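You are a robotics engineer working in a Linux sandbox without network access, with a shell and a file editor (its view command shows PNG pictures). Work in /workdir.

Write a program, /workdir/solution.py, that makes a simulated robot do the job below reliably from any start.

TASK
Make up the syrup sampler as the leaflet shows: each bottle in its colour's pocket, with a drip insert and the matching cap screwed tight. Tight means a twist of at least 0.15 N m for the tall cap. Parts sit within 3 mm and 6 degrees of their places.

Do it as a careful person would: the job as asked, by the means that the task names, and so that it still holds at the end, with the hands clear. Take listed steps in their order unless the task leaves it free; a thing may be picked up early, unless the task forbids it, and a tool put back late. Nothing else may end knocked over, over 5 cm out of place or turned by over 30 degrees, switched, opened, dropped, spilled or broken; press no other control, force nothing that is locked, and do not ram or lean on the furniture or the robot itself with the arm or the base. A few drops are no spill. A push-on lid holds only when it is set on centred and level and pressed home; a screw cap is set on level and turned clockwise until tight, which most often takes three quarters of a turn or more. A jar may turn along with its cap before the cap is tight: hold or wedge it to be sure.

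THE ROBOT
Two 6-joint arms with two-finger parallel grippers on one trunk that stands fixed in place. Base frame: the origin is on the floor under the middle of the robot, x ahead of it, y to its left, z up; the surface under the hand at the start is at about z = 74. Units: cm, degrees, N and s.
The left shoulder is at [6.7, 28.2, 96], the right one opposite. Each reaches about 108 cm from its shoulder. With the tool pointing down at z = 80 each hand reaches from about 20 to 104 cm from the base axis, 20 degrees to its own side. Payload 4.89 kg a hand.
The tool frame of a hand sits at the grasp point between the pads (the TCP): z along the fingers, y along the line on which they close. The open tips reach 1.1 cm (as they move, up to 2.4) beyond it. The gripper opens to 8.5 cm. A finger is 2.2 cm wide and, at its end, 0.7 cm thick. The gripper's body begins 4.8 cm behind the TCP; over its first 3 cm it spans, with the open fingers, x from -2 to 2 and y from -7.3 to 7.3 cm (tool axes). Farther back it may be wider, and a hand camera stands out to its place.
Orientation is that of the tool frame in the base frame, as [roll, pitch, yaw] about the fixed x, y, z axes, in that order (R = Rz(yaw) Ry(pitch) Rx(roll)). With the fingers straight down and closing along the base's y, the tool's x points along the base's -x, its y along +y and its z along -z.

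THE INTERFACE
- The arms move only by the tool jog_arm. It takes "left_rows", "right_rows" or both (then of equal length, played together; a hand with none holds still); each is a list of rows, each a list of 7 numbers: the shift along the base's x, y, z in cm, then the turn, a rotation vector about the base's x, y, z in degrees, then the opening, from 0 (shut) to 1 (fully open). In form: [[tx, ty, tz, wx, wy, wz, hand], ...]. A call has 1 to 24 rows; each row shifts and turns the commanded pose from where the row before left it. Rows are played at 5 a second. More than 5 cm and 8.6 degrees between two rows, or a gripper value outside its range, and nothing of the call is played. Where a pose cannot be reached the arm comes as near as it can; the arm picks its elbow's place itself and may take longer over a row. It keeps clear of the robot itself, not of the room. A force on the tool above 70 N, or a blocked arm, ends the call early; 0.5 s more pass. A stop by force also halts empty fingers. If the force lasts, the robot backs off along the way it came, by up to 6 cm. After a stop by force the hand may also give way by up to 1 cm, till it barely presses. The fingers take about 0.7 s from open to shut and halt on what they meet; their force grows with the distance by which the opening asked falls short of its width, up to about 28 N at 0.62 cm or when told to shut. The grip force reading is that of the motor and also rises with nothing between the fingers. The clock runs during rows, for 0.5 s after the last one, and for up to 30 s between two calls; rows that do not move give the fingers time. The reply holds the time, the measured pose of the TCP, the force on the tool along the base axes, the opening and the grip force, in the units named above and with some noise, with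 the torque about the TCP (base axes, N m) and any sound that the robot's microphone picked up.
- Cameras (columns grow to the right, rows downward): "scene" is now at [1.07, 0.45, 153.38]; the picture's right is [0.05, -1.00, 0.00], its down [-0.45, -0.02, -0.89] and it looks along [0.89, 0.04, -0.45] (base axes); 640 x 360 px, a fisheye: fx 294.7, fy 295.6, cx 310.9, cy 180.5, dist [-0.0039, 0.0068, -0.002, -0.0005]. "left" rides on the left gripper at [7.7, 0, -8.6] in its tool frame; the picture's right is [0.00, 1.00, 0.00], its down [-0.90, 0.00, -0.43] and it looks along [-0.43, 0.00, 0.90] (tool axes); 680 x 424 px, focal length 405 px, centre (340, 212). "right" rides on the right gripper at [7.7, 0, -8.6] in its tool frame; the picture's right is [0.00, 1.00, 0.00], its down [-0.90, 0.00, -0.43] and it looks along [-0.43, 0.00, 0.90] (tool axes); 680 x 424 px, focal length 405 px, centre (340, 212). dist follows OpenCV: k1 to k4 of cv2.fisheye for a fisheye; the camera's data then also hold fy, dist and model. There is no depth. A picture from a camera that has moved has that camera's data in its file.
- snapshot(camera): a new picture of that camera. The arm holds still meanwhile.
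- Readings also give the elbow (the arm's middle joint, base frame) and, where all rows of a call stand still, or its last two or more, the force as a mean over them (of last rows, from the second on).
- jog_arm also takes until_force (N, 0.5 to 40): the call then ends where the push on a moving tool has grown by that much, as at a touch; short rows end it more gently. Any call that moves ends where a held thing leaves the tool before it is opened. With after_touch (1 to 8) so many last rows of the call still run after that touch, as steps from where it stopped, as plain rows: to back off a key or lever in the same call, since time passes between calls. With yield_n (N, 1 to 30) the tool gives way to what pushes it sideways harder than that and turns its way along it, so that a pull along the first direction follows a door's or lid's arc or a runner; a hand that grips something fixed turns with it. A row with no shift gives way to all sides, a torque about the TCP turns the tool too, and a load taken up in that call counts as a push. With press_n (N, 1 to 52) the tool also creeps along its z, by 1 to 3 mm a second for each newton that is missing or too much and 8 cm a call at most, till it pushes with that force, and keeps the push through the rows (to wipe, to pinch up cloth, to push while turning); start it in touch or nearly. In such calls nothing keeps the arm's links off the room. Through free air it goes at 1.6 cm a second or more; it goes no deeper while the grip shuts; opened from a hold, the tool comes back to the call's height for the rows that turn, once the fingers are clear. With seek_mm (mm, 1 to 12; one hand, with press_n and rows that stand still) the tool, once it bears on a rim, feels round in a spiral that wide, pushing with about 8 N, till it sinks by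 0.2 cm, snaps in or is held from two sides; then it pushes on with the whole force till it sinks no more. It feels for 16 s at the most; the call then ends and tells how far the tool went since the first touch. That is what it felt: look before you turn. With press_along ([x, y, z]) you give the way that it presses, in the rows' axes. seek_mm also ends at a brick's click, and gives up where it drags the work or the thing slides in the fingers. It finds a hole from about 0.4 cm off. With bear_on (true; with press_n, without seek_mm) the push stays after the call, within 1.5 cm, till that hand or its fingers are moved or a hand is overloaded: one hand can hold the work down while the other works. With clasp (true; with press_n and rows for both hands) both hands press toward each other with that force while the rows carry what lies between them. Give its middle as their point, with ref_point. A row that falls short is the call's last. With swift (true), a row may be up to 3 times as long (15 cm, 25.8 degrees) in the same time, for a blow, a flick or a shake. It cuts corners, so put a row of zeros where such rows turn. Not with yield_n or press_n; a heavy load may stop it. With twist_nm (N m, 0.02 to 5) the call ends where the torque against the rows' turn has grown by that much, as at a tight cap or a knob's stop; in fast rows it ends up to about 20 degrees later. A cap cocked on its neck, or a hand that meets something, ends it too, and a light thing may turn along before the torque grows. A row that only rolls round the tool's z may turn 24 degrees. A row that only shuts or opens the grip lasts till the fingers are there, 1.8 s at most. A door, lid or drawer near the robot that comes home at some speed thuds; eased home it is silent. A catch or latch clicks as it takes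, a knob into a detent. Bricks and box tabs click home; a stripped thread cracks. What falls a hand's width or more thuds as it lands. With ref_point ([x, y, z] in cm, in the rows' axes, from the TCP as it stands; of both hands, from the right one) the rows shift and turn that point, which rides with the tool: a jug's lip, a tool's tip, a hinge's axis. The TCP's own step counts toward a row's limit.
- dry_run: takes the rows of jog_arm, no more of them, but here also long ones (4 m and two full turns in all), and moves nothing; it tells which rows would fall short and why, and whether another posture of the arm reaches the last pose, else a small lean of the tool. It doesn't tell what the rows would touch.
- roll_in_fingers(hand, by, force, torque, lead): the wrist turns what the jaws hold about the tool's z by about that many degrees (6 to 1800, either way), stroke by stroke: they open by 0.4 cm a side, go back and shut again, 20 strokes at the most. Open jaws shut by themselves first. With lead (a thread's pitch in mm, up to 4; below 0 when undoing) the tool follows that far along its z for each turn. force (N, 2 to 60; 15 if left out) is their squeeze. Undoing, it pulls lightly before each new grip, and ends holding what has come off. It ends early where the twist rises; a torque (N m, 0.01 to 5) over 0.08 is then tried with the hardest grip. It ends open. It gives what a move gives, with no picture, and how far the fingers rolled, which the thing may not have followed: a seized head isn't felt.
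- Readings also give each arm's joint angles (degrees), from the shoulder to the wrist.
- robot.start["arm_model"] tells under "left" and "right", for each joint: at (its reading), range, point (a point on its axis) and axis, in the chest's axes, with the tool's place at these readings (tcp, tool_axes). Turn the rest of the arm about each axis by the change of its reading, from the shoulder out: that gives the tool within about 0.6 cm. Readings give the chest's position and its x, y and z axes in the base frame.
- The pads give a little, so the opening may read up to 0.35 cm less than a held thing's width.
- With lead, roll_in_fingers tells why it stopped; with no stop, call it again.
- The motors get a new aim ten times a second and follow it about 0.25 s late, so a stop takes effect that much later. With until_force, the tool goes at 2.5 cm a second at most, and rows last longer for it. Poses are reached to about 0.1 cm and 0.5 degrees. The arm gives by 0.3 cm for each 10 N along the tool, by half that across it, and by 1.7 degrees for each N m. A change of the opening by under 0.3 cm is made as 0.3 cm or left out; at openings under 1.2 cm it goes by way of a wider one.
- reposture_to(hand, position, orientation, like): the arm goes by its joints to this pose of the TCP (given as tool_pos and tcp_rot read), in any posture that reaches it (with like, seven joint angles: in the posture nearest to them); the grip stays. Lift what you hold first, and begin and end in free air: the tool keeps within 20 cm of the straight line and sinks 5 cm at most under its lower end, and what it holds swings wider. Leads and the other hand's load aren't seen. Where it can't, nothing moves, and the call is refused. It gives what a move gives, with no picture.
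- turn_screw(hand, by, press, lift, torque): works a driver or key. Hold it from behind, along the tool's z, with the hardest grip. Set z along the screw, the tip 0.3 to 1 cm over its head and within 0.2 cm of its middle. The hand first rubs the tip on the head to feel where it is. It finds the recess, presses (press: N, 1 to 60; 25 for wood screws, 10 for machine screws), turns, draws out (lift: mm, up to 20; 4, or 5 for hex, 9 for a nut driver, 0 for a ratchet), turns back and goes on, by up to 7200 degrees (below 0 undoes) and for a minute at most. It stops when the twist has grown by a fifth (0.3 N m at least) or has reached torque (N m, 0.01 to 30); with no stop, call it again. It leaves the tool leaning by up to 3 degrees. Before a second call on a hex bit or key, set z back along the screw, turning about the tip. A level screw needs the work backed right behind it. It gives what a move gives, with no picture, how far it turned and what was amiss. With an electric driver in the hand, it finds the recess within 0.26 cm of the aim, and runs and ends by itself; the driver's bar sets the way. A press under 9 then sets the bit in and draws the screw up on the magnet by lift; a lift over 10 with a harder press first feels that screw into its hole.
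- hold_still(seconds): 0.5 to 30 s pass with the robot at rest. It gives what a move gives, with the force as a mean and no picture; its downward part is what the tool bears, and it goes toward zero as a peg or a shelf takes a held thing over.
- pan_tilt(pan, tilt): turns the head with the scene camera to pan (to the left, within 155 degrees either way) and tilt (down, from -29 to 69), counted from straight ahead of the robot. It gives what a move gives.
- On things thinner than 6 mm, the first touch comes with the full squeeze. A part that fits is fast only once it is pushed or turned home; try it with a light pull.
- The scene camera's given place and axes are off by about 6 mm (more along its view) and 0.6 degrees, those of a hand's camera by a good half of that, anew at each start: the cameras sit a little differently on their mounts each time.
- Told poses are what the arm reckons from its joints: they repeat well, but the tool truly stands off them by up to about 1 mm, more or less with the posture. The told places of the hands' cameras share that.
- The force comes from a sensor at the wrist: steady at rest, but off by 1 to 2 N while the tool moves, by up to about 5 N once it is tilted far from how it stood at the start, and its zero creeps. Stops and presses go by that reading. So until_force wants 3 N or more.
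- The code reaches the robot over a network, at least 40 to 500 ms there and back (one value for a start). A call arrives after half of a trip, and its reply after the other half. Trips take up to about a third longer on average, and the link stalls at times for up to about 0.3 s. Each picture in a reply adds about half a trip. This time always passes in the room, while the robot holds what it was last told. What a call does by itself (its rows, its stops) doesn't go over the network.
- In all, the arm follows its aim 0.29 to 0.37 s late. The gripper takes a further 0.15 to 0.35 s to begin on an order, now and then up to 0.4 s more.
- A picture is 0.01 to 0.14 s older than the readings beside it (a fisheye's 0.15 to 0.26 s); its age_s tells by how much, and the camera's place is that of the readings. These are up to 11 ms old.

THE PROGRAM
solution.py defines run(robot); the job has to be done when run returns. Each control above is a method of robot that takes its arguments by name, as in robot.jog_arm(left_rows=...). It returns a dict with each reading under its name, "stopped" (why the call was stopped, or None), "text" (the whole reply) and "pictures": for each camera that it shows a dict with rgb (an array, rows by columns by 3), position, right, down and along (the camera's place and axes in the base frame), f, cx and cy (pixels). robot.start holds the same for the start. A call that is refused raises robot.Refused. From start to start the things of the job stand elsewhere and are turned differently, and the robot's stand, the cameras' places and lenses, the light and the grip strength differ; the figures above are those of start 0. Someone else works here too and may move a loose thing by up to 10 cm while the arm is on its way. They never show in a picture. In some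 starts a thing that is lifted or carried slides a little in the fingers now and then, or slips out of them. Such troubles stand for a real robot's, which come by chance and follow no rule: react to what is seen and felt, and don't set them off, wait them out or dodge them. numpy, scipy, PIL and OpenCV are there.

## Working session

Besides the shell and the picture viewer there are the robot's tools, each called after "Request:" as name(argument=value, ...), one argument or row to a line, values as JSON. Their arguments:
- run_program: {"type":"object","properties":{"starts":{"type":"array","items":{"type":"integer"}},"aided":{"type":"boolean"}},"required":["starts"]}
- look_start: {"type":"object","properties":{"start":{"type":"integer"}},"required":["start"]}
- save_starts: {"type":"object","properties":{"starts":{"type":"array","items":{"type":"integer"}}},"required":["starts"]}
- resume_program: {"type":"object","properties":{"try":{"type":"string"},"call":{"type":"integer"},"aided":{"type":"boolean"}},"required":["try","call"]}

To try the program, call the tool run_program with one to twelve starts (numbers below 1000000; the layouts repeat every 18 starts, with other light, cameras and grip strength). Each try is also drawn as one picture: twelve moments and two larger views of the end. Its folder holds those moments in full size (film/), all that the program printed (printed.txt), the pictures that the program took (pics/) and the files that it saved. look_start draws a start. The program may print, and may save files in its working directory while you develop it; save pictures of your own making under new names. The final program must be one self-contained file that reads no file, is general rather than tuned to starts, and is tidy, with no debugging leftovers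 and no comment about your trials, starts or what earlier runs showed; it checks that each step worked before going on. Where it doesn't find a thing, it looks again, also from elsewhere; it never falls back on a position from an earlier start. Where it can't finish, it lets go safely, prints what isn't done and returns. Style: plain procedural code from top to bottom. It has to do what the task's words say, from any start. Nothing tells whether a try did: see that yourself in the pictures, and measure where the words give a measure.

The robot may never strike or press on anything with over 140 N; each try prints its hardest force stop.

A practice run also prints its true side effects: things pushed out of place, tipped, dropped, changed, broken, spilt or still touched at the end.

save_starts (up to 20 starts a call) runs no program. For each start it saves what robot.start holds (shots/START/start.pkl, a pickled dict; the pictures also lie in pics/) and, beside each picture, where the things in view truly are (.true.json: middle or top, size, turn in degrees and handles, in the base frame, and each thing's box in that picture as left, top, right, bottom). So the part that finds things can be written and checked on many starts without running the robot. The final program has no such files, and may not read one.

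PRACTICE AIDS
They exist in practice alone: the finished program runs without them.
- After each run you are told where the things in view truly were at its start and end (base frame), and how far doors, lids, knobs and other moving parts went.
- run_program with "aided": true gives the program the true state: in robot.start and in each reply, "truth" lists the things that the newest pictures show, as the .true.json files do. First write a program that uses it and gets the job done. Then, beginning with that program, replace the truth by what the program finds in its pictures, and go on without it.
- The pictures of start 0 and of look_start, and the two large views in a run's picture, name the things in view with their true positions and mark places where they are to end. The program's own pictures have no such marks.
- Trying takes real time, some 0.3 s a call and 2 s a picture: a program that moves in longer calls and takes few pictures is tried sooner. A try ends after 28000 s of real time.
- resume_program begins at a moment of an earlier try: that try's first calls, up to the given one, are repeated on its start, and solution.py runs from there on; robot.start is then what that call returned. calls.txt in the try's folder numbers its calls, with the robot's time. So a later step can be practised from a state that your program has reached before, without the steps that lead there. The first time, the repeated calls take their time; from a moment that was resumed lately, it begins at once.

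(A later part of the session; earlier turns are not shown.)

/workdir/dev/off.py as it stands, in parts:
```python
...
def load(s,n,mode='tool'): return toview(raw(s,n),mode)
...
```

```bash
cd /workdir && cat src/00_head.py && cat src/50_plan.py
```

```text
"""Make up the syrup sampler: bottles into the caddy, then drip inserts, then caps.

Lengths are in cm, angles in degrees. Every thing is a dict with a kind, a shape made of
convex solids, and a pose (p, R) of its foot; poses come from fitting the shape's edges to
pictures of the hand cameras. The same shapes serve to keep the hands clear.
"""
from functools import lru_cache
from itertools import islice, product

import cv2
import numpy as np
from scipy import ndimage
from scipy.optimize import linear_sum_assignment
from scipy.spatial import ConvexHull
from scipy.spatial.transform import Rotation

UP, ACROSS = np.array([0.0, 0.0, 1.0]), np.array([0.0, 1.0, 0.0])
TABLE = 74.0
LOW = TABLE + 18
SIDE = {'left': 1, 'right': -1}
HUES = {'vanilla': 46, 'cherry': 353, 'mint': 146, 'lavender': 261, 'ginger': 25}
POCKETS = np.array([[x, 0, 0.8] for x in (-11.2, -5.6, 0, 5.6, 11.2)])
CAMERA_AT = np.array([7.7, 0, -8.65])
CAMERA_AXES = np.array([[0, 1, 0], [-0.9028, 0, -0.43], [-0.43, 0, 0.9028]]).T
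CAP_WIDTH = 2.9

# Where the pads may take a thing: height on it, width there, its roll in the fingers, how far the tips pass, and a cost.
GRIPS = {
    'bottle': [(4.8, 3.6, 0, 1.0, 0), (4.8, 3.6, 0, 0.3, 2.5), (4.8, 4.8, 45, 1.0, 4)],
    'cap': [(1.6, CAP_WIDTH, 0, 0.95, 0), (1.6, CAP_WIDTH, 0, 0.5, 1)],
    'insert': [(1.85, 1.22, 0, 0.55, 0), (1.85, 1.22, 0, 0.35, 0.7), (1.0, 2.04, 0, 0.7, 2), (1.0, 2.04, 0, 0.45, 3)],
    'caddy': [(2.2, 6.4, 0, 0.8, 0)],
}
MOST_SLANT = {'bottle': 10, 'insert': 20, 'cap': 0}
TIP_HEIGHTS = {'bottle': (2.9, 5.4), 'insert': (0.9, 2.4), 'cap': (-0.2, 1.9)}
LEEWAY = {'bottle': 8, 'insert': 15, 'cap': 6}
PUT_DOWN = {'bottle': (0, 90), 'insert': (62,), 'cap': (0, 90)}

# Assembly: a part's foot above the bottle's when it is set on, and how far before that it meets the rim.
SEAT = {'insert': 7.7, 'cap': 7.95}
ENTRY = {'bottle': 2.6, 'insert': 0.9, 'cap': 0.85}
HOVER = TABLE + 13
THREAD, PITCH, MOST_TURN, STROKE = 0.6, 0.3, 1200, (-165, 120)
TIGHT, TIGHT_ENOUGH = 0.24, 0.18

# Where to look for a missing part: ahead of its board, and outward from it.
SEARCH = [(0, 0), (-14, 0), (14, 0), (0, -24), (0, 24), (-14, -28), (14, -28), (-14, 28), (14, 28), (0, -50), (0, -72)]

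S = {}


class Setback(Exception):
    """A step didn't work out; the job goes on from a fresh look."""


# ---------------------------------------------------------------- geometry

def unit(v):
    return v / np.maximum(np.linalg.norm(v, axis=-1, keepdims=True), 1e-9)


def turn(axis, angle):
    return Rotation.from_rotvec(unit(np.array(axis, float)) * angle, degrees=True).as_matrix()


def angle_between(a, b):
    return np.degrees(np.arccos(np.clip(unit(a) @ unit(b), -1, 1)))


def axes_along(axis, near_y):
    y = unit(near_y - axis * (axis @ near_y))
    return np.array([np.cross(y, axis), y, axis]).T


def wrap(angle, period=360):
    return (angle + period / 2) % period - period / 2


def ramp(x, low, high):
    return np.clip((x - low) / (high - low), 0, 1)


def grid(xs, ys, zs):
    return np.stack(np.meshgrid(xs, ys, zs, indexing='ij'), -1).reshape(-1, 3).astype(float)


def lathe(*profile):
    """Corners of a round body from its (radius, height) pairs."""
    a = np.radians(np.arange(0, 360, 12))
    return np.vstack([np.c_[r * np.cos(a), r * np.sin(a), np.full(len(a), z)] for r, z in profile])


def oblong(x, y, z, half_x, half_y):
    return np.array([x, y, z]) + np.array([[1, 1, 0], [-1, 1, 0], [-1, -1, 0], [1, -1, 0]]) * [half_x, half_y, 0]


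def edge_samples(a, b, pitch):
    count = int(np.ceil(np.linalg.norm(b - a) / pitch))
    return [(a + (b - a) * (i + 0.5) / count, (b - a) / count) for i in range(count)]


def make_shape(solids, marks=(), pitch=0.3):
    """Convex solids with samples of their edges, and of flat marks given as (outline, normal, sign).

    A sample holds its place, its run, the way out of the outline, the normals of the two faces
    beside it, and for a mark whether it looks more (1) or less (-1) like the thing than its rim.
    """
    hulls, samples = [ConvexHull(corners) for corners in solids], []
    planes = [np.unique(hull.equations.round(4), axis=0) for hull in hulls]
    for corners, hull in zip(solids, hulls):
        for i, neighbours in enumerate(hull.neighbors):
            for k, j in enumerate(neighbours):
                n1, n2 = hull.equations[[i, j], :3]
                if j > i and n1 @ n2 < 0.9999:
                    out = unit(n1 + n2)
                    for at, along in edge_samples(*corners[np.delete(hull.simplices[i], k)], pitch):
                        if sum((faces @ [*at, 1]).max() < 0.01 for faces in planes) == 1:
                            samples.append([*at, *along, *out, *n1, *n2, 1, 0])
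    for border, normal, sign in marks:
        for a, b in zip(border, np.roll(border, -1, 0)):
            out = unit(np.cross(b - a, normal))
            out *= np.sign(out @ (a - border.mean(0)))
            for at, along in edge_samples(a, b, pitch):
                samples.append([*at, *along, *out, *normal, *np.negative(normal), sign, 1])
    samples, corners = np.array(samples), np.vstack(solids)
    centre = (corners.min(0) + corners.max(0)) / 2
    shape = dict(zip(('at', 'run', 'out', 'n1', 'n2'), np.split(samples[:, :15], 5, 1)))
    return dict(shape, sign=samples[:, 15], mark=samples[:, 16] > 0, solids=solids, planes=planes,
                corners=corners, middle=centre, radius=np.linalg.norm(corners - centre, axis=1).max())


def bottle_shape():
    rounding = 0.36 * unit(grid([0, 1], [0, 1], [0, 1])[1:])
    body = np.vstack([grid([-1.44 - x, 1.44 + x], [-1.44 - y, 1.44 + y], [0.36 - z, 6.11 + z]) for x, y, z in rounding])
    label = np.array([[1.8, -1.43, 2.54], [1.8, 1.43, 2.54], [1.8, 1.43, 6.11], [1.8, -1.43, 6.11]])
    marks = [(label @ turn(UP, a).T, turn(UP, a)[:, 0], -1) for a in range(0, 360, 90)]
    return make_shape([body, lathe((1.72, 6.47), (1.41, 6.78), (1.04, 7.15)), lathe((1.04, 7.15), (1.04, 8.6))],
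                      marks + [(lathe((0.65, 8.6)), UP, 0)])


def caddy_shape():
    marks = [(oblong(x, 0, 3.4, 1.89, 1.89), UP, 0) for x in POCKETS[:, 0]]
    marks += [(oblong(x, -2.58, 3.4, 1.8, 0.45), UP, -1) for x in POCKETS[:, 0]]
    return make_shape([grid([-14.6, 14.6], [-3.2, 3.2], [0, 3.4])], marks, 0.6)


def insert_shape(*marks):
    solids = [lathe((0.48, 0), (0.6, 0.18), (0.6, 0.9)), lathe((1.02, 0.9), (1.02, 1.1)),
              lathe((0.61, 1.1), (0.61, 2.08), (0.42, 2.4))]
    return make_shape(solids, [(lathe((0.14, 2.4))[::3], UP, -1), *marks], 0.15)


SHAPES = {
    'bottle': bottle_shape(),
    'caddy': caddy_shape(),
    'insert': insert_shape(),
    'insert close up': insert_shape(*[(lathe(rim), UP, 0) for rim in ((1.02, 1.1), (0.63, 1.1), (0.42, 2.4))],
                                    *[(lathe(rim), -UP, 0) for rim in ((1.02, 0.9), (0.48, 0))]),
    'cap': make_shape([lathe((1.46, 0), (1.46, 2.94), (1.22, 3.1))], [(lathe((1.03, 0)), -UP, 0)]),
    'board': make_shape([grid([-16, 16], [-11, 11], [0, 0.8])], pitch=1.0),
    'ring': make_shape([lathe((1.1, 0), (1.1, 0.95))], [(lathe((0.68, 0.95)), UP, 0)]),
    'cup': make_shape([lathe((4.3, 0), (5.55, 7.6))], [(lathe((5.22, 7.6)), UP, -1), (lathe((5.55, 7.6)), UP, 1)], 0.6),
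    'leaflet': make_shape([np.vstack([grid([-9.4, 9.4], [-21, 21], [0]), grid([0], [-21, 21], [26.5])])], pitch=1.5),
}

# How a part can rest: tilt of its axis, roll about that axis, and after what yaw it looks the same.
RESTS = {
    'bottle': [(0, 0, 90), (90, 0, 360), (90, 45, 360)],
    'insert': [(0, 0, 1), (62, 0, 360), (111, 0, 360)],
    'cap': [(0, 0, 1), (90, 0, 360), (180, 0, 1)],
}

# How far a fit may shift and turn a thing: a part in any way, the caddy on the table only.
FREELY, SLIDING = [1, 1, 0.5, 20, 20, 20], [2, 2, 1e-3, 1e-3, 1e-3, 5]

# How well a part's pose has to explain the pictures for the part to count as seen.
LEAST_MERIT = {'bottle': 0.38, 'insert': 0.5, 'cap': 0.52}


def make_thing(kind, p, R, colour=None):
    return dict(kind=kind, shape=SHAPES[kind], p=np.array(p, float), R=np.array(R, float), colour=colour)


def rested(kind, spot, floor, yaw, tilt=0, roll=0, colour=None):
    """A thing that rests on a floor with its middle over a spot."""
    R = turn(UP, yaw) @ turn(ACROSS, tilt) @ turn(UP, roll)
    p = np.r_[spot[:2] - (R @ SHAPES[kind]['middle'])[:2], floor - (SHAPES[kind]['corners'] @ R[2]).min()]
    return make_thing(kind, p, R, colour)


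def placed(thing, points):
    return thing['p'] + np.asarray(points) @ thing['R'].T


def middle(thing):
    return placed(thing, thing['shape']['middle'])


def distance(thing, points):
    """How far points lie outside a thing; below zero inside it."""
    local = (points - thing['p']) @ thing['R']
    return np.min([(local @ planes[:, :3].T + planes[:, 3]).max(-1) for planes in thing['shape']['planes']], 0)


def ray_entry(thing, eye, points):
    """Where the rays from the eye (0) through the points (1) first enter a thing; inf if they miss."""
    start, rays = (eye - thing['p']) @ thing['R'], (points - eye) @ thing['R']
    first = np.full(len(points), np.inf)
    for planes in thing['shape']['planes']:
        rate = rays @ planes[:, :3].T + 1e-12
        t = -(planes[:, :3] @ start + planes[:, 3]) / rate
        enter, leave = np.where(rate < 0, t, 0).max(1), np.where(rate > 0, t, np.inf).min(1)
        first = np.where(enter < leave, np.minimum(first, enter), first)
    return first


def finger_reach(opening):
    """How far the fingertips stand beyond the TCP."""
    return np.sqrt(5.7 ** 2 - (opening / 2 - 0.52) ** 2) - 3.3 + 0.005 * opening


def finger_solids(opening):
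    """Pad, backing and linkage of both fingers, in the tool's axes."""
    y, tip = opening / 2, finger_reach(opening)
    knuckle = 5.9 + 0.165 * opening
    pad = np.vstack([grid([-0.85, 0.85], [y, y + 0.7], [tip]), grid([-1.1, 1.1], [y, y + 0.7], [tip - 0.25, tip - 3.75])])
    back = grid([-0.75, 0.75], [y + 0.7, y + 1.35], [tip - 0.7, tip - 3.75])
    link = np.vstack([grid([-0.9, 0.9], [y + 0.2, y + 1.5], [tip - 3.75]), grid([-1.4, 1.4], [y + 0.2, y + 3.1], [tip - 4.9]),
                      grid([-2, 2], [y], [tip - 5.2]), grid([-2, 2], [0.6, knuckle], [-8, -9.5])])
    return [solid * [1, side, 1] for solid in (pad, back, link) for side in (1, -1)]


# ---------------------------------------------------------------- planning

@lru_cache(maxsize=None)
def holds(kind):
    """The ways to hold a thing, each as its pose in the tool's axes."""
    found = []
    for height, width, roll, bite, cost in GRIPS[kind]:
        fingers = dict(shape=make_shape(finger_solids(width + 0.3), pitch=9), p=np.zeros(3), R=np.eye(3))
        for slant, aside, _ in grid(range(-150, 151, 10), [0, -0.5, 0.5] if kind == 'insert' else [0], [0]):
            R = turn(ACROSS, 180 + slant) @ turn(UP, roll)
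            held = make_thing(kind, [aside, 0, finger_reach(width) - bite] - height * R[:, 2], R)
            if distance(fingers, placed(held, held['shape']['at'])).min() > 0.12:
                found.append(dict(held, width=width, roll=roll, cost=cost + abs(aside)))
    return found


def slant_of(held):
    return angle_between(held['R'][:, 2], -UP)


def ready(held, leeway=1):
    """Whether a part is held so that it can go straight into its place."""
    kind, tips = held['kind'], (finger_reach(held['width']) * UP - held['p']) @ held['R'][:, 2]
    low, high = TIP_HEIGHTS[kind]
    return slant_of(held) < MOST_SLANT[kind] + leeway and held['width'] == GRIPS[kind][0][1] and low < tips < high


def pose_for(held, foot, axes):
    """The tool's pose that brings a held part to a place, with the pads closing along the given y axis."""
    R = axes @ axes_along(held['R'][:, 2], ACROSS).T
    return foot - R @ held['p'], R


def strain(hand, p, R):
    """How awkward a pose is for the arm."""
    return ((angle_between(R[:, 2], -UP) / 45) ** 2 + abs(roll_of(hand, p, R)) / 300
            + 0.15 * max(0, stretch(hand, p, R[:, 2]) - 76))


def tightness(hand, p, R, opening, held, others):
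    """How cramped the fingers are at a pose, shut and open, and on the way up from it; inf if they don't fit."""
    below = [other for other in others if other['kind'] in ('board', 'ring')]
    beside = [other for other in others if other['kind'] not in ('board', 'ring')]
    over = min(clearance(hand, p, R, width, below) for width in (held['width'], opening))
    if over < 0.14:
        return np.inf
    around = clearance(hand, p, R, held['width'], beside, floor=0)
    for lift in (0, 1.5, 3, 6):
        if around < 0.12:
            break
        around = min(around, clearance(hand, p + lift * UP, R, opening, beside, floor=0))
    tips = hand_points(round(opening, 1))[:, :3] @ R.T
    if around < 0.12 or min(distance(in_world(held, -lift * UP, R), tips).min() for lift in (0.7, 1.4, 2.5, 4)) < 0.12:
        return np.inf
    return 5 * max(0, 0.5 - over) + 3 * max(0, 1 - around) + 0.2 * (3 - around)


def grasps(hand, part, others, charge, count=1):
    """The best few grasps of a part. charge tells the extra cost of a hold, inf if it is of no use."""
    kind, axis = part['kind'], part['R'][:, 2]
    if kind in ('bottle', 'caddy'):
        axes = part['R']
    else:
        axes = axes_along(axis, np.cross(UP, axis) if abs(axis[2]) < 0.999 else ACROSS)
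    turned = np.array([axes @ turn(UP, roll) for roll in range(0, 360, {'bottle': 90, 'caddy': 180}.get(kind, 15))])
    failed = [R for spot, R in S['failed'] if np.linalg.norm(spot - middle(part)) < 1.5]
    options, found = [], []
    for held in holds(kind):
        extra, frames = held['cost'] + charge(held), turned @ held['R'].T
        for R in frames[(frames[:, 2, 2] < -0.45) & (np.abs(frames[:, 2, 1]) < 0.3) & (extra < np.inf)]:
            p = part['p'] - R @ held['p']
            if reachable(hand, p, R) and reachable(hand, p + 4 * UP, R):
                repeats = sum(abs(R[:, 1] @ old[:, 1]) > 0.9 and R[:, 2] @ old[:, 2] > 0.98 for old in failed)
                cost = extra + strain(hand, p, R) + 8 * abs(R[2, 1]) + 2 * repeats
                options.append(dict(hand=hand, held=held, p=p, R=R, cost=cost))
    for grasp in sorted(options, key=lambda grasp: grasp['cost']):
        if len(found) >= count and grasp['cost'] >= found[count - 1]['cost']:
            break
        trials = [(extra + tightness(hand, grasp['p'], grasp['R'], grasp['held']['width'] + play, grasp['held'], others), play)
                  for extra, play in ((0, 1.3), (1, 0.7))]
        cost, play = min(trials)
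        if cost < np.inf:
            found.append(dict(grasp, cost=grasp['cost'] + cost, opening=grasp['held']['width'] + play))
            found.sort(key=lambda grasp: grasp['cost'])
    return found[:count]


def end_grasp(part, others):
    """A grasp of a lying cap or insert by its two ends, if one fits."""
    if part['kind'] == 'bottle' or abs(part['R'][2, 2]) > 0.6:
        return None
    options, along = [], unit(part['R'][:, 2] * [1, 1, 0])
    width = np.ptp(placed(part, part['shape']['corners']) @ along)
    for hand, sign, lean, bite, aside in product(SIDE, (1, -1), (0, -20, 20), (0.9, 0.6, 0.35), (0, -0.4, 0.4)):
        R = axes_along(turn(along, lean) @ -UP, sign * along)
        p = middle(part) - R @ [aside, 0, finger_reach(width) - bite]
        held = dict(make_thing(part['kind'], (part['p'] - p) @ R, R.T @ part['R']), width=width)
        if reachable(hand, p, R) and reachable(hand, p + 4 * UP, R):
            cost = strain(hand, p, R) + tightness(hand, p, R, width + 0.8, held, others) - bite + 2 * abs(aside)
            options.append(dict(hand=hand, held=held, p=p, R=R, cost=cost, opening=width + 0.8))
    return min((grasp for grasp in options if grasp['cost'] < np.inf), key=lambda grasp: grasp['cost'], default=None)


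def on_table(points, margin):
    """Which points lie at most so far outside the area that the two boards span."""
    corners = np.vstack([placed(things[0], things[0]['shape']['corners']) for things in S['boards'].values()])
    sides = ConvexHull(corners[:, :2]).equations
    return (points[..., :2] @ sides[:, :2].T + sides[:, 2]).max(-1) < margin


def free_spots(hands, near, others):
    """Roomy level places within easy reach of the hands, each with its height, the best first."""
    spots = grid(np.arange(44, 96, 2), np.arange(-56, 66, 2), [TABLE])
    level = on_table(spots, -4)
    for board in (things[0] for things in S['boards'].values()):
        outside = (np.abs((spots - board['p']) @ board['R'])[:, :2] - [16, 11]).max(1)
        spots[outside < 0, 2] += 0.8
        level &= np.abs(outside) > 5
    spots = spots[level]
    room = np.min([distance(other, spots + 0.5 * UP) for other in others if other['kind'] != 'board'], 0)
    cost = 0.04 * np.linalg.norm(spots - near, axis=1) - np.minimum(room, 10)
    for hand in hands:
        cost += 0.3 * np.maximum(0, np.linalg.norm((spots - arm_base(hand))[:, :2], axis=1) - 72)
    chosen = []
    for spot in spots[room > 3][np.argsort(cost[room > 3])]:
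        if len(chosen) < 4 and all(np.linalg.norm(spot - other) > 7 for other in chosen):
            chosen.append(spot)
    return chosen


def landing_cost(held, tilt):
    """How badly a hold suits putting the part down at a tilt, for the lean of the hand and its room over the table."""
    costs = [np.inf]
    for sign in (-1, 1):
        p, R = pose_for(held, np.zeros(3), turn(ACROSS, sign * tilt))
        part, points = in_world(held, p, R), hand_points(round(held['width'], 1))
        over = (p[2] + points[:, :3] @ R[2] - points[:, 3]).min() - placed(part, part['shape']['corners'])[:, 2].min()
        if R[2, 2] < -0.45 and over > 0.15:
            costs.append((angle_between(R[:, 2], -UP) / 45) ** 2 + 5 * max(0, 0.5 - over))
    return min(costs)


def landings(hand, held, tilt, users, near, others):
    """Ways to put a held part down at a tilt, a few for each free spot."""
    for spot in free_spots({hand, *users[:1]}, near, others):
        options = []
        for yaw, sign, _ in grid(range(0, 360, 30), [-1, 1] if tilt else [1], [0]):
            p, R = pose_for(held, np.zeros(3), turn(UP, yaw) @ turn(ACROSS, sign * tilt))
            part = in_world(held, p, R)
            shift = spot - np.r_[middle(part)[:2], placed(part, part['shape']['corners'])[:, 2].min()]
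            p, part = p + shift, dict(part, p=part['p'] + shift)
            if R[2, 2] < -0.44 and reachable(hand, p, R) and reachable(hand, p + 4 * UP, R):
                away = part['R'][:, 2] @ unit((spot - arm_base(users[0])) * [1, 1, 0])
                cost = strain(hand, p, R) + away + tightness(hand, p, R, held['width'] + 1.3, held, others)
                if cost < np.inf and min(distance(other, placed(part, part['shape']['corners'])).min()
                                         for other in others if other['kind'] != 'board') > 1:
                    options.append(dict(p=p, R=R, part=part, cost=cost))
        yield from sorted(options, key=lambda landing: landing['cost'])[:2]


def plan(part, users, relays, others):
    """The grasp that begins to get a part ready in one of the users' hands, putting it down so many times on the way."""
    if not relays:
        for hand in users:
            for grasp in grasps(hand, part, others, lambda held: slant_of(held) / 15 if ready(held) else np.inf):
                return grasp
        return None
    for hand in sorted(SIDE, key=lambda hand: hand != users[0]):
        for tilt in PUT_DOWN[part['kind']]:
            for grasp in grasps(hand, part, others, lambda held: landing_cost(held, tilt), 3):
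                for landing in islice(landings(hand, grasp['held'], tilt, users, part['p'], others), 3):
                    if plan(landing['part'], users, relays - 1, others):
                        return grasp
    return None


def pocket_stretch(hand, caddy):
    """How far an arm stretches to work over each pocket."""
    return np.array([stretch(hand, np.r_[pocket[:2], TABLE + 19]) for pocket in placed(caddy, POCKETS)])


def open_pockets(part):
    """The pockets that still lack a part like this."""
    return [i for i in range(5) if (part['kind'], i) not in S['seated'] and part['colour'] in (None, S['colours'][i])]


def users_of(part):
    """The hand that is to fit a part: the one on its side, if that can work over the part's pocket."""
    hands = sorted(SIDE, key=lambda hand: (hand == 'left') != (part['kind'] == 'bottle'))
    able = [hand for hand in hands if pocket_stretch(hand, S['caddy'])[open_pockets(part) or [2]].min() < 80.3]
    return (able or hands)[:1]


def caddy_places(caddy, others):
    """Free places for the caddy, first those near it where both hands reach all pockets with ease."""
    spots = grid(np.arange(52, 84, 1.5), np.arange(-14, 18, 1.5), [TABLE])
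    rim = SHAPES['caddy']['at'][::4] * [1, 1, 0] + 0.4 * UP
    options = []
    for spin in range(-90, 90, 10):
        R = turn(UP, spin) @ caddy['R']
        points = spots[:, None] + rim @ R.T
        free = on_table(points, 5).all(1) & on_table(spots, -3)
        for other in others:
            free[free] = distance(other, points[free]).min(1) > {'board': 1.2, 'leaflet': 11}.get(other['kind'], 2.5)
        for spot in spots[free]:
            thing = dict(caddy, p=spot, R=R)
            worst = max(pocket_stretch(hand, thing).max() for hand in SIDE)
            options.append((3 * max(0, worst - 76.5) + 0.2 * np.linalg.norm(spot - caddy['p']) + abs(spin) / 30, thing))
    return [thing for _, thing in sorted(options, key=lambda option: option[0])]
```

```bash
cd /workdir && python3 -c "
import pickle, collections, re
d=pickle.load(open('runs/021_start206/probe.pkl','rb'))+pickle.load(open('runs/021_start200/probe.pkl','rb'))
c=collections.Counter(re.sub(r'[-\d.]+','#',e[2])[:200] for e in d)
for k,v in c.most_common(12): print(v,k)
n=0
for e in d:
    if 'every row' not in e[2]:
        print(e[2]); n+=1
        if n>5: break
"
```

```text
1315 every row is in reach
1 left hand would fall short: row #, #, #, #, #, #, #, #, #, #, #, #, #, #, #, #, #, # (row #: the arm would meet the other arm; short by # cm and # degrees; no clear posture reaches the last pose from 
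1 right hand would fall short: row #, #, #, #, #, #, #, #, #, #, #, #, #, #, #, #, #, # (row #: the arm would meet the robot's body; short by # cm and # degrees; no clear posture reaches the last pose f
1 left hand would fall short: row #, #, #, #, #, #, #, #, #, #, #, #, # (row #: the arm would meet the robot's body; short by # cm and # degrees; another posture of the arm reaches the last pose)
1 right hand would fall short: row #, #, #, #, #, #, #, #, #, #, #, #, #, #, #, # (row #: the arm would meet the robot's body; short by # cm and # degrees; another posture of the arm reaches the last po
1 right hand would fall short: row #, #, #, #, #, #, #, #, #, #, #, #, #, #, #, #, #, # (row #: the arm would meet the other arm; short by # cm and # degrees; no clear posture reaches the last pose from
left hand would fall short: row 6, 7, 8, 9, 10, 11, 12, 13, 14, 15, 16, 17, 18, 19, 20, 21, 22, 23 (row 6: the arm would meet the other arm; short by 4.1 cm and 11.0 degrees; no clear posture reaches the last pose from here; it does with the tool turned by [-2.0, 14.0, 6.0] degrees about the base axes)
right hand would fall short: row 6, 7, 8, 9, 10, 11, 12, 13, 14, 15, 16, 17, 18, 19, 20, 21, 22, 23 (row 6: the arm would meet the robot's body; short by 2.2 cm and 9.0 degrees; no clear posture reaches the last pose from here; it does with the tool turned by [4.0, 11.0, 9.0] degrees about the base axes)
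left hand would fall short: row 11, 12, 13, 14, 15, 16, 17, 18, 19, 20, 21, 22, 23 (row 11: the arm would meet the robot's body; short by 0.0 cm and 5.0 degrees; another posture of the arm reaches the last pose)
right hand would fall short: row 8, 9, 10, 11, 12, 13, 14, 15, 16, 17, 18, 19, 20, 21, 22, 23 (row 8: the arm would meet the robot's body; short by 0.0 cm and 8.0 degrees; another posture of the arm reaches the last pose)
right hand would fall short: row 6, 7, 8, 9, 10, 11, 12, 13, 14, 15, 16, 17, 18, 19, 20, 21, 22, 23 (row 6: the arm would meet the other arm; short by 3.7 cm and 16.0 degrees; no clear posture reaches the last pose from here; it does with the tool turned by [5.0, 14.0, 3.0] degrees about the base axes)
```

```bash
cd /workdir && cat src/60_handle.py src/70_job.py
```

```text
# ---------------------------------------------------------------- picking up and putting down

def creep(hand, p, R, slow, force=4):
    """Go over a pose and down to it, slowly for the last stretch, and stop at a touch. Gives how far above it the tool ended."""
    S['aim'][hand] = start = measured(hand)
    over, near = (np.r_[p[:2], start[0][2]], R), (p + min(slow, start[0][2] - p[2]) * UP, R)
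    follow(hand, path(hand, start, over, 0.5) + path(hand, over, near, 0.5) + path(hand, near, (p, R), 0.15), until_force=force)
    return reading(hand, 'tool_pos')[2] - p[2]


def headroom(part, p, R):
    """How far the hand has to rise from a grasp of a part to be clear of it."""
    return max(2.5, placed(part, part['shape']['corners'])[:, 2].max() + 1.2 - (p + 2.4 * R[:, 2])[2])


def inspect(hand, part):
    """Look at a loose part from close by. Gives it with its true pose."""
    centre = middle(part)
    views = look_around(hand, centre, 11.5 if part['kind'] == 'bottle' else 6.5, (-50, 50))
    alike = [thing for thing in refresh_parts(views, centre, 7)
             if thing['kind'] == part['kind'] and np.linalg.norm(middle(thing) - centre) < 3]
    if not alike:
        S['loose'] = [thing for thing in S['loose'] if thing is not part]
        raise Setback(f"the {part['kind']} is not where it was")
    return min(alike, key=lambda thing: np.linalg.norm(middle(thing) - centre))


def take_hold(hand, held, colour):
    S['held'][hand] = dict(held, colour=colour, gripped=dict(p=held['p'], R=held['R']))


def pick(part, grasp):
    """Take a thing with a planned grasp and lift it a little."""
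    hand, p, R = grasp['hand'], grasp['p'], grasp['R']
    travel(hand, p + headroom(part, p, R) * UP, R, grasp['opening'])
    view, again, hiding = snap(hand), dict(part), standing(part)
    fit([again], [view], [0.2, 0.2, 1e-3, 1e-3, 1e-3, 2], hiding)
    shift = middle(again) - middle(part)
    if support(again, [view], hiding) < 0.3 or np.linalg.norm(shift) > 0.45:
        raise Setback(f"the {part['kind']} is no longer where it was")
    S['failed'].append((middle(part), R))
    if creep(hand, p + shift / 2, R, 0.6, 6) > 0.35:
        raise Setback('the fingers met something on their way down')
    set_fingers(hand, 0)
    width = float(reading(hand, 'opening'))
    held = next((held for held in [grasp['held']] + holds(part['kind']) if -0.35 < width - held['width'] < 0.3), None)
    if not held or held is not grasp['held'] and part['kind'] != 'bottle':
        set_fingers(hand, max(grasp['opening'], width + 0.6))
        raise Setback(f"the fingers didn't close on the {part['kind']}")
    if held is not grasp['held']:
        held = dict(held, p=grasp['held']['p'], R=axes_along(grasp['held']['R'][:, 2], ACROSS) @ turn(UP, held['roll']))
    if part is S['caddy']:
        held, S['caddy'] = dict(held, R=R.T @ part['R']), None
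    take_hold(hand, held, part['colour'])
    S['loose'] = [thing for thing in S['loose'] if thing is not part]
    if rise(hand, 2.5, 0.5):
        raise Setback(f"the {part['kind']} didn't come free")
    if abs(reading(hand, 'opening') - width) > 0.15:
        creep(hand, p, R, 2.5, 3)
        let_go(hand)
        raise Setback(f"the {part['kind']} slides in the fingers")
    S['failed'].pop()


def verify_hold(hand):
    """Look at the part in the fingers, against another background if need be."""
    for _ in range(3):
        if check_held(hand, snap(hand)):
            return
        p, R = S['aim'][hand]
        travel(hand, *lifted(hand, (p, tool_axes(hand, p, R[:, 2], 0.5 * roll_of(hand, p, R))), p[2] + 4))
    raise Setback('the part in the fingers is not to be made out')


def let_go(hand):
    """Open the fingers a little and draw the hand up and clear. Gives the part as it was let go."""
    held, S['held'][hand] = S['held'][hand], None
    part = in_world(held, *measured(hand))
    set_fingers(hand, held['width'] + 1.3)
    rise(hand, headroom(part, *S['aim'][hand]), 0.8)
    return part


def land(hand, foot, axes):
    """Carry the held thing to a place on the table and set it down there."""
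    p, R = pose_for(S['held'][hand], foot, axes)
    travel(hand, p + 2 * UP, R)
    check_held(hand, snap(hand))
    amended = pose_for(S['held'][hand], foot, axes)
    if angle_between(amended[1][:, 2], R[:, 2]) > 12:
        raise Setback('the part has turned in the fingers')
    if creep(hand, amended[0] - 0.15 * UP, amended[1], 0.9, 3) > 0.9:
        S['keep_out'].append(make_thing('cap', foot, np.eye(3)))
        raise Setback('something is in the way where the part was to go')
    return let_go(hand)


def put_down(hand):
    """Put the held part where it can best be taken again."""
    held, others = S['held'][hand], scene()
    users, chosen = users_of(held), None
    tilts = PUT_DOWN[held['kind']] if abs(held['R'][1, 2]) < 0.5 else ()
    options = ((relays, landing) for relays in range(3) for tilt in tilts
               for landing in islice(landings(hand, held, tilt, users, S['aim'][hand][0], others), 4))
    for relays, landing in options:
        chosen = chosen or landing
        if plan(landing['part'], users, relays, others):
            chosen = landing
            break
    if not chosen:
        part = set_down_as_held(hand)
    else:
        part = land(hand, chosen['part']['p'], axes_along(chosen['part']['R'][:, 2], chosen['R'][:, 1]))
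    S['loose'].append(dict(part, merit=0))


def set_down_as_held(hand):
    """Lower whatever the hand holds onto a free place, just as it is held, and let go."""
    (p, R), length = S['aim'][hand], S['held'][hand]['shape']['corners'][:, 2].max()
    for spot in free_spots([hand], p, scene())[:1]:
        p = np.r_[spot[:2], TABLE + 11 + length]
        R = tool_axes(hand, p, -UP, 0)
        travel(hand, p, R)
    creep(hand, np.r_[p[:2], TABLE + 2], R, length + 1, 3)
    return let_go(hand)


def put_caddy_down(hand):
    """Set the held caddy down at the best place that the hand can take it to."""
    held, others = S['held'][hand], scene()
    here = in_world(held, *S['aim'][hand])
    here.update(p=np.r_[here['p'][:2], TABLE], R=axes_along(UP, here['R'][:, 1]))
    for place in caddy_places(here, others) + [here]:
        axes = axes_along(UP, place['R'][:, 1] * np.sign(held['R'][1, 1]))
        p, R = pose_for(held, place['p'], axes)
        if place is here or reachable(hand, p, R) and tightness(hand, p, R, held['width'] + 1.3, held, others) < np.inf:
            break
    land(hand, place['p'], axes)
    S['caddy'] = place
    check_caddy(hand)


def draw_caddy_near():
    """Move the empty caddy if the hands can't reach all of its pockets where it stands."""
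    def worst(caddy):
        return max(pocket_stretch(hand, caddy).max() for hand in SIDE)

    if worst(S['caddy']) < 79.8 or S['caddy_moves'] > 3:
        return False
    places = caddy_places(S['caddy'], scene(S['caddy']))
    if not places or worst(places[0]) > worst(S['caddy']) - 0.5:
        return False
    S['caddy_moves'] += 1
    hand = min(SIDE, key=lambda hand: max(0, stretch(hand, S['caddy']['p']) - 76) + (hand != S['turn']))
    take_turn(hand)
    refresh_parts(check_caddy(hand), S['caddy']['p'], 20)
    found = grasps(hand, S['caddy'], scene(S['caddy']), lambda held: slant_of(held) / 10 if slant_of(held) < 35 else np.inf)
    if found:
        pick(S['caddy'], found[0])
        put_caddy_down(hand)
    return bool(found)


def drag_caddy(part):
    """Slide the caddy away from a part that lies against it, by a bottle in it or else by its sides. False if it can't."""
    caddy, load = S['caddy'], list(S['seated'].values())
    places = [place for place in caddy_places(caddy, scene(caddy, *load)) if distance(place, middle(part)) > 5
              and np.linalg.norm(placed(place, POCKETS) - placed(caddy, POCKETS), axis=1).max() < 12]
    handles = [thing for thing in load if thing['kind'] == 'bottle'] or [caddy]
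    handles.sort(key=lambda thing: np.linalg.norm(thing['p'] - caddy['p']))
    for place, handle, hand in product(places[:3], handles, SIDE):
        for grasp in grasps(hand, handle, scene(handle), lambda held: np.inf if held['roll'] or slant_of(held) > 25 else 0, 2):
            p, R, spin = grasp['p'], grasp['R'], place['R'] @ caddy['R'].T
            goal = place['p'] + spin @ (p - caddy['p']), spin @ R
            if reachable(hand, *goal) and abs(roll_of(hand, *goal) - roll_of(hand, p, R)) < 120:
                take_turn(hand)
                travel(hand, p + 8 * UP, R, grasp['opening'])
                if creep(hand, p, R, 0.6, 6) < 0.35:
                    set_fingers(hand, 0)
                    if not follow(hand, path(hand, (p, R), goal, 0.4), until_force=15):
                        shift_caddy(place)
                    set_fingers(hand, grasp['opening'])
                rise(hand, 8)
                check_caddy(hand)
                return True
    return False


# ---------------------------------------------------------------- assembling

def seat_of(kind, pocket):
    """Where the foot of a part is set on."""
    if kind == 'bottle':
        return placed(S['caddy'], POCKETS[pocket])
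    return S['seated']['bottle', pocket]['p'] + SEAT[kind] * UP


def track_bottle(pocket, views):
    """Refit a bottle in its pocket. False if it isn't there."""
    old = S['seated']['bottle', pocket]
    bottle, hiding = dict(old), standing(old)
    fit([bottle], views, [0.3, 0.3, 0.1, 1e-3, 1e-3, 2], hiding)
    if support(bottle, views, hiding) < 0.3 or np.linalg.norm(bottle['p'] - old['p']) > 0.6:
        return False
    shift = (bottle['p'] - old['p']) * [1, 1, 0]
    for (_, index), thing in S['seated'].items():
        thing['p'] = thing['p'] + shift * (index == pocket)
    return True


def way_in(hand, pocket):
    """The axes in which the held part best goes into its place, and the tool's pose above that."""
    held, options = S['held'][hand], []
    foot = seat_of(held['kind'], pocket)
    neighbours = scene(*[thing for (_, index), thing in S['seated'].items() if index == pocket])
    wanted = STROKE[0] if held['kind'] == 'cap' else 100 * np.sign(roll_of(hand, *S['aim'][hand]))
    for yaw in range(0, 360, 180 if held['kind'] == 'bottle' else 15):
        axes = axes_along(UP, S['caddy']['R'] @ turn(UP, yaw)[:, 1])
        high, low = (pose_for(held, at, axes) for at in (np.r_[foot[:2], HOVER], foot))
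        if reachable(hand, *high) and reachable(hand, *low) and clearance(hand, *high, 5, scene()) > 1:
            room = clearance(hand, *low, held['width'] + 1.3, neighbours)
            cost = abs(roll_of(hand, *low) - wanted) / 100 + strain(hand, *high) + 5 * max(0, 0.8 - room)
            options.append((cost, axes, high))
    if not options:
        raise Setback(f"the {held['kind']} can not be brought over its pocket")
    return min(options, key=lambda option: option[0])[1:]


def doubt(kind, pocket):
    """Count a part as not done till it has been seen in its place again."""
    S['pending'] = kind, pocket
    del S['seated'][kind, pocket]
    raise Setback(f'the {kind} is not to be seen in its place')


def hover(hand, pocket):
    """Bring the held part over its pocket and measure both. Gives the axes in which it is to go in."""
    kind, views = S['held'][hand]['kind'], []
    axes, (p, R) = way_in(hand, pocket)
    roll = roll_of(hand, p, R)
    opposite = tool_axes(hand, p, R[:, 2], np.clip(roll - 180 * np.sign(roll), -168, 168))
    for frame in (opposite, R):
        if frame is R or clearance(hand, p, frame, 5, scene(), S['held'][hand]) > 1:
            travel(hand, p, frame)
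            follow(hand, [(p, frame)] * 2)
            views.append(snap(hand))
    if not check_held(hand, views[-1]) or not ready(S['held'][hand], LEEWAY[kind]):
        raise Setback(f'the {kind} does not sit right in the fingers')
    if S['held'][hand]['colour'] != (None if kind == 'insert' else S['colours'][pocket]):
        raise Setback(f'the {kind} is of another colour')
    for view in views:
        view['free'] = view['free'] * uncovered(view, in_world(S['held'][hand], view['p'], view['R']))
    if not track_caddy(views):
        raise Setback('the caddy is not where it was')
    if kind != 'bottle' and not track_bottle(pocket, views):
        doubt('bottle', pocket)
    if kind == 'cap' and merit(S['seated']['insert', pocket], views, standing()) < LEAST_MERIT['insert']:
        doubt('insert', pocket)
    across = S['caddy']['R'][:, 1]
    return axes_along(UP, across * np.sign(across @ axes[:, 1])) if kind == 'bottle' else axes


def feel_in(hand):
    """Feel round on a rim till the held part sinks in."""
    rows = {hand + '_rows': [[0, 0, 0, 0, 0, 0, S['grip'][hand]]] * 3}
    S['reply'] = S['robot'].jog_arm(**rows, press_n=8, seek_mm=5, press_along=[0, 0, -1])
    S['aim'][hand] = measured(hand)
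    follow(hand, [S['aim'][hand]] * 2)


def set_in(hand, pocket):
    """Lower the held part into its place, with a new look and aim whenever it stays on the rim."""
    kind = S['held'][hand]['kind']
    for _ in range(4):
        axes = hover(hand, pocket)
        p, R = pose_for(S['held'][hand], seat_of(kind, pocket) - 0.12 * UP, axes)
        if 0.35 < creep(hand, p, R, ENTRY[kind] + 0.8) < ENTRY[kind] + 0.6:
            if kind == 'bottle':
                creep(hand, p, R, ENTRY[kind], 12)
            else:
                feel_in(hand)
        if reading(hand, 'tool_pos')[2] - p[2] < 0.45:
            return
        rise(hand, 3)
    raise Setback(f'the {kind} does not go in')


def twist(hand, poses=()):
    """Play poses, hold still, and give the torque with which the cap resists being turned clockwise."""
    follow(hand, [*poses, *[poses[-1] if poses else S['aim'][hand]] * 3])
    return reading(hand, 'wrist_torque')[2]


def screw_poses(hand, centre, angle, step):
    """Poses that turn the tool clockwise about the upright through a centre, and sink with the thread."""
    p, R = S['aim'][hand]
    angles = np.linspace(0, angle, int(np.ceil(abs(angle) / step)) + 1)[1:]
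    return [(centre + turn(UP, -a) @ (p - centre) - PITCH * a / 360 * UP, turn(UP, -a) @ R) for a in angles]


def regrip(hand, centre):
    """Let go of a cap on its neck, roll back, and take it again squarely. Gives the twist that the empty hand reads."""
    set_fingers(hand, CAP_WIDTH + 0.9)
    S['aim'][hand] = start = measured(hand)
    p = np.r_[centre[:2], start[0][2]]
    square, back = ((p, tool_axes(hand, p, -UP, roll)) for roll in (roll_of(hand, *start), STROKE[0]))
    glide(hand, path(hand, start, square, 1) + path(hand, square, back, 1))
    idle = twist(hand)
    set_fingers(hand, 0)
    if abs(reading(hand, 'opening') - CAP_WIDTH) > 0.35:
        raise Setback("the fingers didn't close on the cap again")
    return idle


def screw_on(hand, pocket, centre):
    """Turn the cap that is held on its neck till it is tight, and let go. Gives the twist that it took."""
    S['held'][hand], idle, turned, reached = None, None, 0, 0
    try:
        while True:
            start = roll_of(hand, *S['aim'][hand])
            stopped = follow(hand, screw_poses(hand, centre, max(STROKE[1] - start, 8), 8), twist_nm=0.1)
            for _ in range(15 if stopped and idle is not None else 0):
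                reached = twist(hand, screw_poses(hand, centre, 3, 3)) - idle
                if reached > TIGHT:
                    break
            turned += max(30, roll_of(hand, *S['aim'][hand]) - start)
            if reached > TIGHT_ENOUGH or turned > MOST_TURN:
                return reached
            centre = seat_of('cap', pocket)
            idle = regrip(hand, centre)
    finally:
        set_fingers(hand, CAP_WIDTH + 1.3)
        rise(hand, 3.5, 0.8)


def screw_again(hand, pocket, cap, undo):
    """Take hold of a cap that sits on its neck and screw it on, if asked after a stroke backward."""
    held = min(holds('cap'), key=lambda held: slant_of(held) + held['cost'])
    p = middle(cap) + middle(held)[2] * UP
    R = tool_axes(hand, p, -UP, STROKE[1] if undo else STROKE[0])
    travel(hand, p + 3.5 * UP, R, CAP_WIDTH + 1.3)
    if creep(hand, p, R, 0.6, 6) > 0.35:
        raise Setback('the fingers met something on their way down')
    set_fingers(hand, 0)
    if undo:
        follow(hand, screw_poses(hand, p, STROKE[0] - STROKE[1], 8), twist_nm=0.6)
    return screw_on(hand, pocket, p)


def examine(hand, kind, pocket):
    """See from two sides how a part sits in its place. Gives it, and 'home', 'high', 'crooked' or 'absent'."""
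    sunk, roll = (kind == 'cap') * THREAD * UP, roll_of(hand, *S['aim'][hand])
    top = seat_of(kind, pocket) - sunk + SHAPES[kind]['corners'][:, 2].max() * UP
    views = look_around(hand, top, 7, (roll, roll - 150 * np.sign(roll)))
    colour = None if kind == 'insert' else S['colours'][pocket]
    if not track_caddy(views, [make_thing(kind, seat_of(kind, pocket), S['caddy']['R'], colour)]):
        raise Setback('the caddy is not where it was')
    due = make_thing(kind, seat_of(kind, pocket) - sunk, S['caddy']['R'], colour)
    trials = [dict(due, p=due['p'] + lift * UP) for lift in (0, 0.6)]
    for part in trials:
        fit([part], views, [0.3, 0.3, 0.3, 4, 4, 2], standing(), reaches=(0.5, 0.5, 0.3, 0.3, 0.15, 0.15, 0.08))
        part['merit'] = merit(part, views, standing())
    part = max(trials, key=lambda part: part['merit'])
    off = middle(part) - middle(due)
    if part['merit'] < LEAST_MERIT[kind]:
        return part, 'absent'
    if np.linalg.norm(off[:2]) > 0.3 or angle_between(part['R'][:, 2], UP) > 5.5:
        return part, 'crooked'
    if abs(off[2]) > 0.3:
        return part, 'high'
    return dict(due, p=due['p'] + off * [1, 1, 0] * (kind == 'bottle')), 'home'


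def tight(pocket):
    """Whether the last go at this pocket's cap ended at the full twist."""
    return bool(S['twists'][pocket]) and S['twists'][pocket][-1] > TIGHT_ENOUGH


def needs_turning(pocket, state):
    """Whether a cap that shows in this state is to be screwed on once more."""
    goes = len(S['twists'][pocket])
    return goes < 4 and (state == 'high' or state == 'home' and not tight(pocket) or state == 'crooked' and goes > 0)


def confirm(hand):
    """Count the part that was set in last as done if it sits in its place, and screw a cap on while it needs that.

    A cap that has been turned is never taken for a loose one, since it would lift its bottle.
    """
    kind, pocket = S['pending']
    part, state = examine(hand, kind, pocket)
    twists = S['twists'][pocket] if kind == 'cap' else []
    while kind == 'cap' and needs_turning(pocket, state):
        undo = bool(twists) and state != 'home'
        twists.append(0)
        twists[-1] = screw_again(hand, pocket, part, undo)
        part, state = examine(hand, kind, pocket)
    S['pending'] = None
    if state == 'absent':
        twists.clear()
    elif state == 'home' or twists:
        S['seated'][kind, pocket], S['searches'] = part, 0
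        if state != 'home':
            twists[-1] = 0
    else:
        S['loose'].append(part)
    return (kind, pocket) in S['seated']


# ---------------------------------------------------------------- the job

def choose(parts, least_relays=0):
    """Of some loose parts, the one that is easiest to get ready, with its first grasp."""
    for relays in range(least_relays, 4):
        moves = [(part, plan(part, users_of(part), relays, scene(part))) for part in parts]
        moves = [move for move in moves if move[1]]
        if moves:
            return min(moves, key=lambda move: move[1]['cost'])
    return None, None


def grasp_to_fit(part):
    return choose([part])[1]


def grasp_to_move(part):
    return choose([part], 1)[1] or end_grasp(part, scene(part))


def take_up(hand, part, find_grasp):
    """Look closely at a part and pick it up. Gives the hand that holds it, or None if no grasp fits after all."""
    take_turn(hand)
    part = inspect(hand, part)
    grasp = find_grasp(part)
    if not grasp:
        return None
    take_turn(grasp['hand'])
    pick(part, grasp)
    verify_hold(grasp['hand'])
    return grasp['hand']


def deliver(hand):
    """Fit the held part into its place, or put it down for a better grasp."""
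    held, reach = S['held'][hand], pocket_stretch(hand, S['caddy'])
    pockets = sorted((i for i in open_pockets(held) if reach[i] < 80.3), key=lambda i: -reach[i])
    if not pockets or not ready(held, LEEWAY[held['kind']]):
        put_down(hand)
        return
    pocket = pockets[-1] if slant_of(held) > 8 else pockets[0]
    S['pending'] = held['kind'], pocket
    set_in(hand, pocket)
    if held['kind'] == 'cap':
        S['twists'][pocket] = [0]
        S['twists'][pocket] = [screw_on(hand, pocket, middle(in_world(held, *S['aim'][hand])))]
    else:
        let_go(hand)
    if not confirm(hand):
        raise Setback(f"the {held['kind']} is not seated")


def look_over(hand, spot):
    """Look at a place anew: for parts that rest there, and then for missing ones that may lie on other things."""
    views = look_around(hand, spot, 22)
    refresh_parts(views, spot, 20)
    for kind, colour in [('bottle', None), ('insert', None)] + [('cap', colour) for colour in HUES]:
        known = sum(thing['kind'] == kind and colour in (None, thing['colour']) for thing in scene())
        astray = known < (1 if colour else 5) and find_astray(kind, colour, views, spot, 20, standing())
        if astray:
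            S['loose'].append(astray)


def search(kind):
    """Look over the next of the places where a part of this kind may have got to."""
    own = 'left' if kind == 'bottle' else 'right'
    spots = [S['caddy']['p']] + [S['boards'][own][0]['p'] + [x, y * SIDE[own], 0] for x, y in SEARCH]
    spot = spots[S['searches'] % len(spots)]
    hand = 'left' if spot[1] > 5 else 'right'
    S['searches'] += 1
    take_turn(hand)
    look_over(hand, spot)


def over_caddy(part):
    return distance(S['caddy'], np.r_[middle(part)[:2], TABLE + 1]) < 0


def clear_way(part):
    """Take a closer look at a part that can't be grasped, and move what hinders it, or else the part, to a free place."""
    hand = min(SIDE, key=lambda hand: stretch(hand, part['p']))
    take_turn(hand)
    part = inspect(hand, part)
    if grasp_to_fit(part) or distance(S['caddy'], middle(part)) < 5 and not over_caddy(part) and drag_caddy(part):
        return
    near = [thing for thing in S['loose'] if thing is not part and distance(thing, middle(part)) < 9]
    near.sort(key=lambda thing: distance(thing, middle(part)))
    hindering = [thing for thing in near if any(plan(part, users_of(part), relays, scene(part, thing)) for relays in range(3))]
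    for thing in hindering + [part] + near:
        grasp = grasp_to_move(thing)
        if grasp:
            hand = take_up(grasp['hand'], thing, grasp_to_move)
            if hand:
                put_down(hand)
            return
    raise Setback(f"the {part['kind']} can not be grasped where it is")


def fit_next(kind):
    """Get one more part of a kind into its place, or one step nearer to that."""
    parts = [part for part in S['loose'] if part['kind'] == kind and open_pockets(part)]
    parts = [part for part in parts if over_caddy(part)] or parts
    part, grasp = choose(parts)
    if not parts:
        search(kind)
    elif not part:
        clear_way(parts[S['setbacks'] % len(parts)])
    else:
        hand = take_up(grasp['hand'], part, grasp_to_fit)
        if hand:
            deliver(hand)


def recover():
    """After a setback: get clear, put down what is held, and look again where it happened."""
    hand, spot = S['turn'], S['aim'][S['turn']][0] * [1, 1, 0] + TABLE * UP
    held = S['held'][hand]
    if held and S['pending'] and held['kind'] == S['pending'][0]:
        S['pending'] = None
    if S['aim'][hand][0][2] < LOW:
        rise(hand, 4)
    if held and held['kind'] == 'caddy':
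        put_caddy_down(hand)
    elif held and check_held(hand, snap(hand)):
        put_down(hand)
    elif held:
        set_down_as_held(hand)
    if len(S['boards']) == 2:
        if not S['caddy'] or distance(S['caddy'], spot) < 12:
            check_caddy(hand)
        if S['pending']:
            confirm(hand)
        look_over(hand, spot)


def missing():
    return [(kind, i) for kind in ('bottle', 'insert', 'cap') for i in range(5) if (kind, i) not in S['seated']]


def advance():
    """Do the next step of the job."""
    for hand in SIDE:
        if hand not in S['boards']:
            take_turn(hand)
            read_pockets(calibrate(hand))
            survey_board(hand)
            return
    if S['seated'] or not draw_caddy_near():
        fit_next(missing()[0][0])


def withdraw(hand):
    """Leave the hand empty and clear of the work."""
    if S['held'][hand]:
        set_down_as_held(hand)
    park(hand)


def run(robot):
    S.update(robot=robot, reply=robot.start, turn='left', white={}, blur=dict.fromkeys(SIDE, 12),
             mount=dict.fromkeys(SIDE, (CAMERA_AT, CAMERA_AXES)))
    S.update(aim={hand: measured(hand) for hand in SIDE}, grip=dict.fromkeys(SIDE, 1.0), held=dict.fromkeys(SIDE))
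    S.update(fixed=[], boards={}, leaflet=None, keep_out=[], caddy=None, colours=None, loose=[], seated={})
    S.update(twists=[[] for _ in POCKETS], failed=[], pending=None, setbacks=0, searches=0, caddy_moves=0)
    upset = False
    for _ in range(200):
        if not missing() or S['setbacks'] > 30 or S['searches'] > 2 * len(SEARCH):
            break
        try:
            if upset:
                recover()
            else:
                advance()
            upset = False
        except (Setback, robot.Refused, ValueError) as trouble:
            print('Setback:', trouble)
            upset = True
            S['setbacks'] += 1
    for hand in sorted(SIDE, key=lambda hand: hand != S['turn']):
        try:
            withdraw(hand)
        except (Setback, robot.Refused) as trouble:
            print('Setback:', trouble)
    for kind, i in missing():
        print(f'Not done: the {kind} of pocket {i + 1}')
    for i in range(5):
        if ('cap', i) in S['seated'] and not tight(i):
            print(f'Not done: the cap of pocket {i + 1} may not be tight')
```

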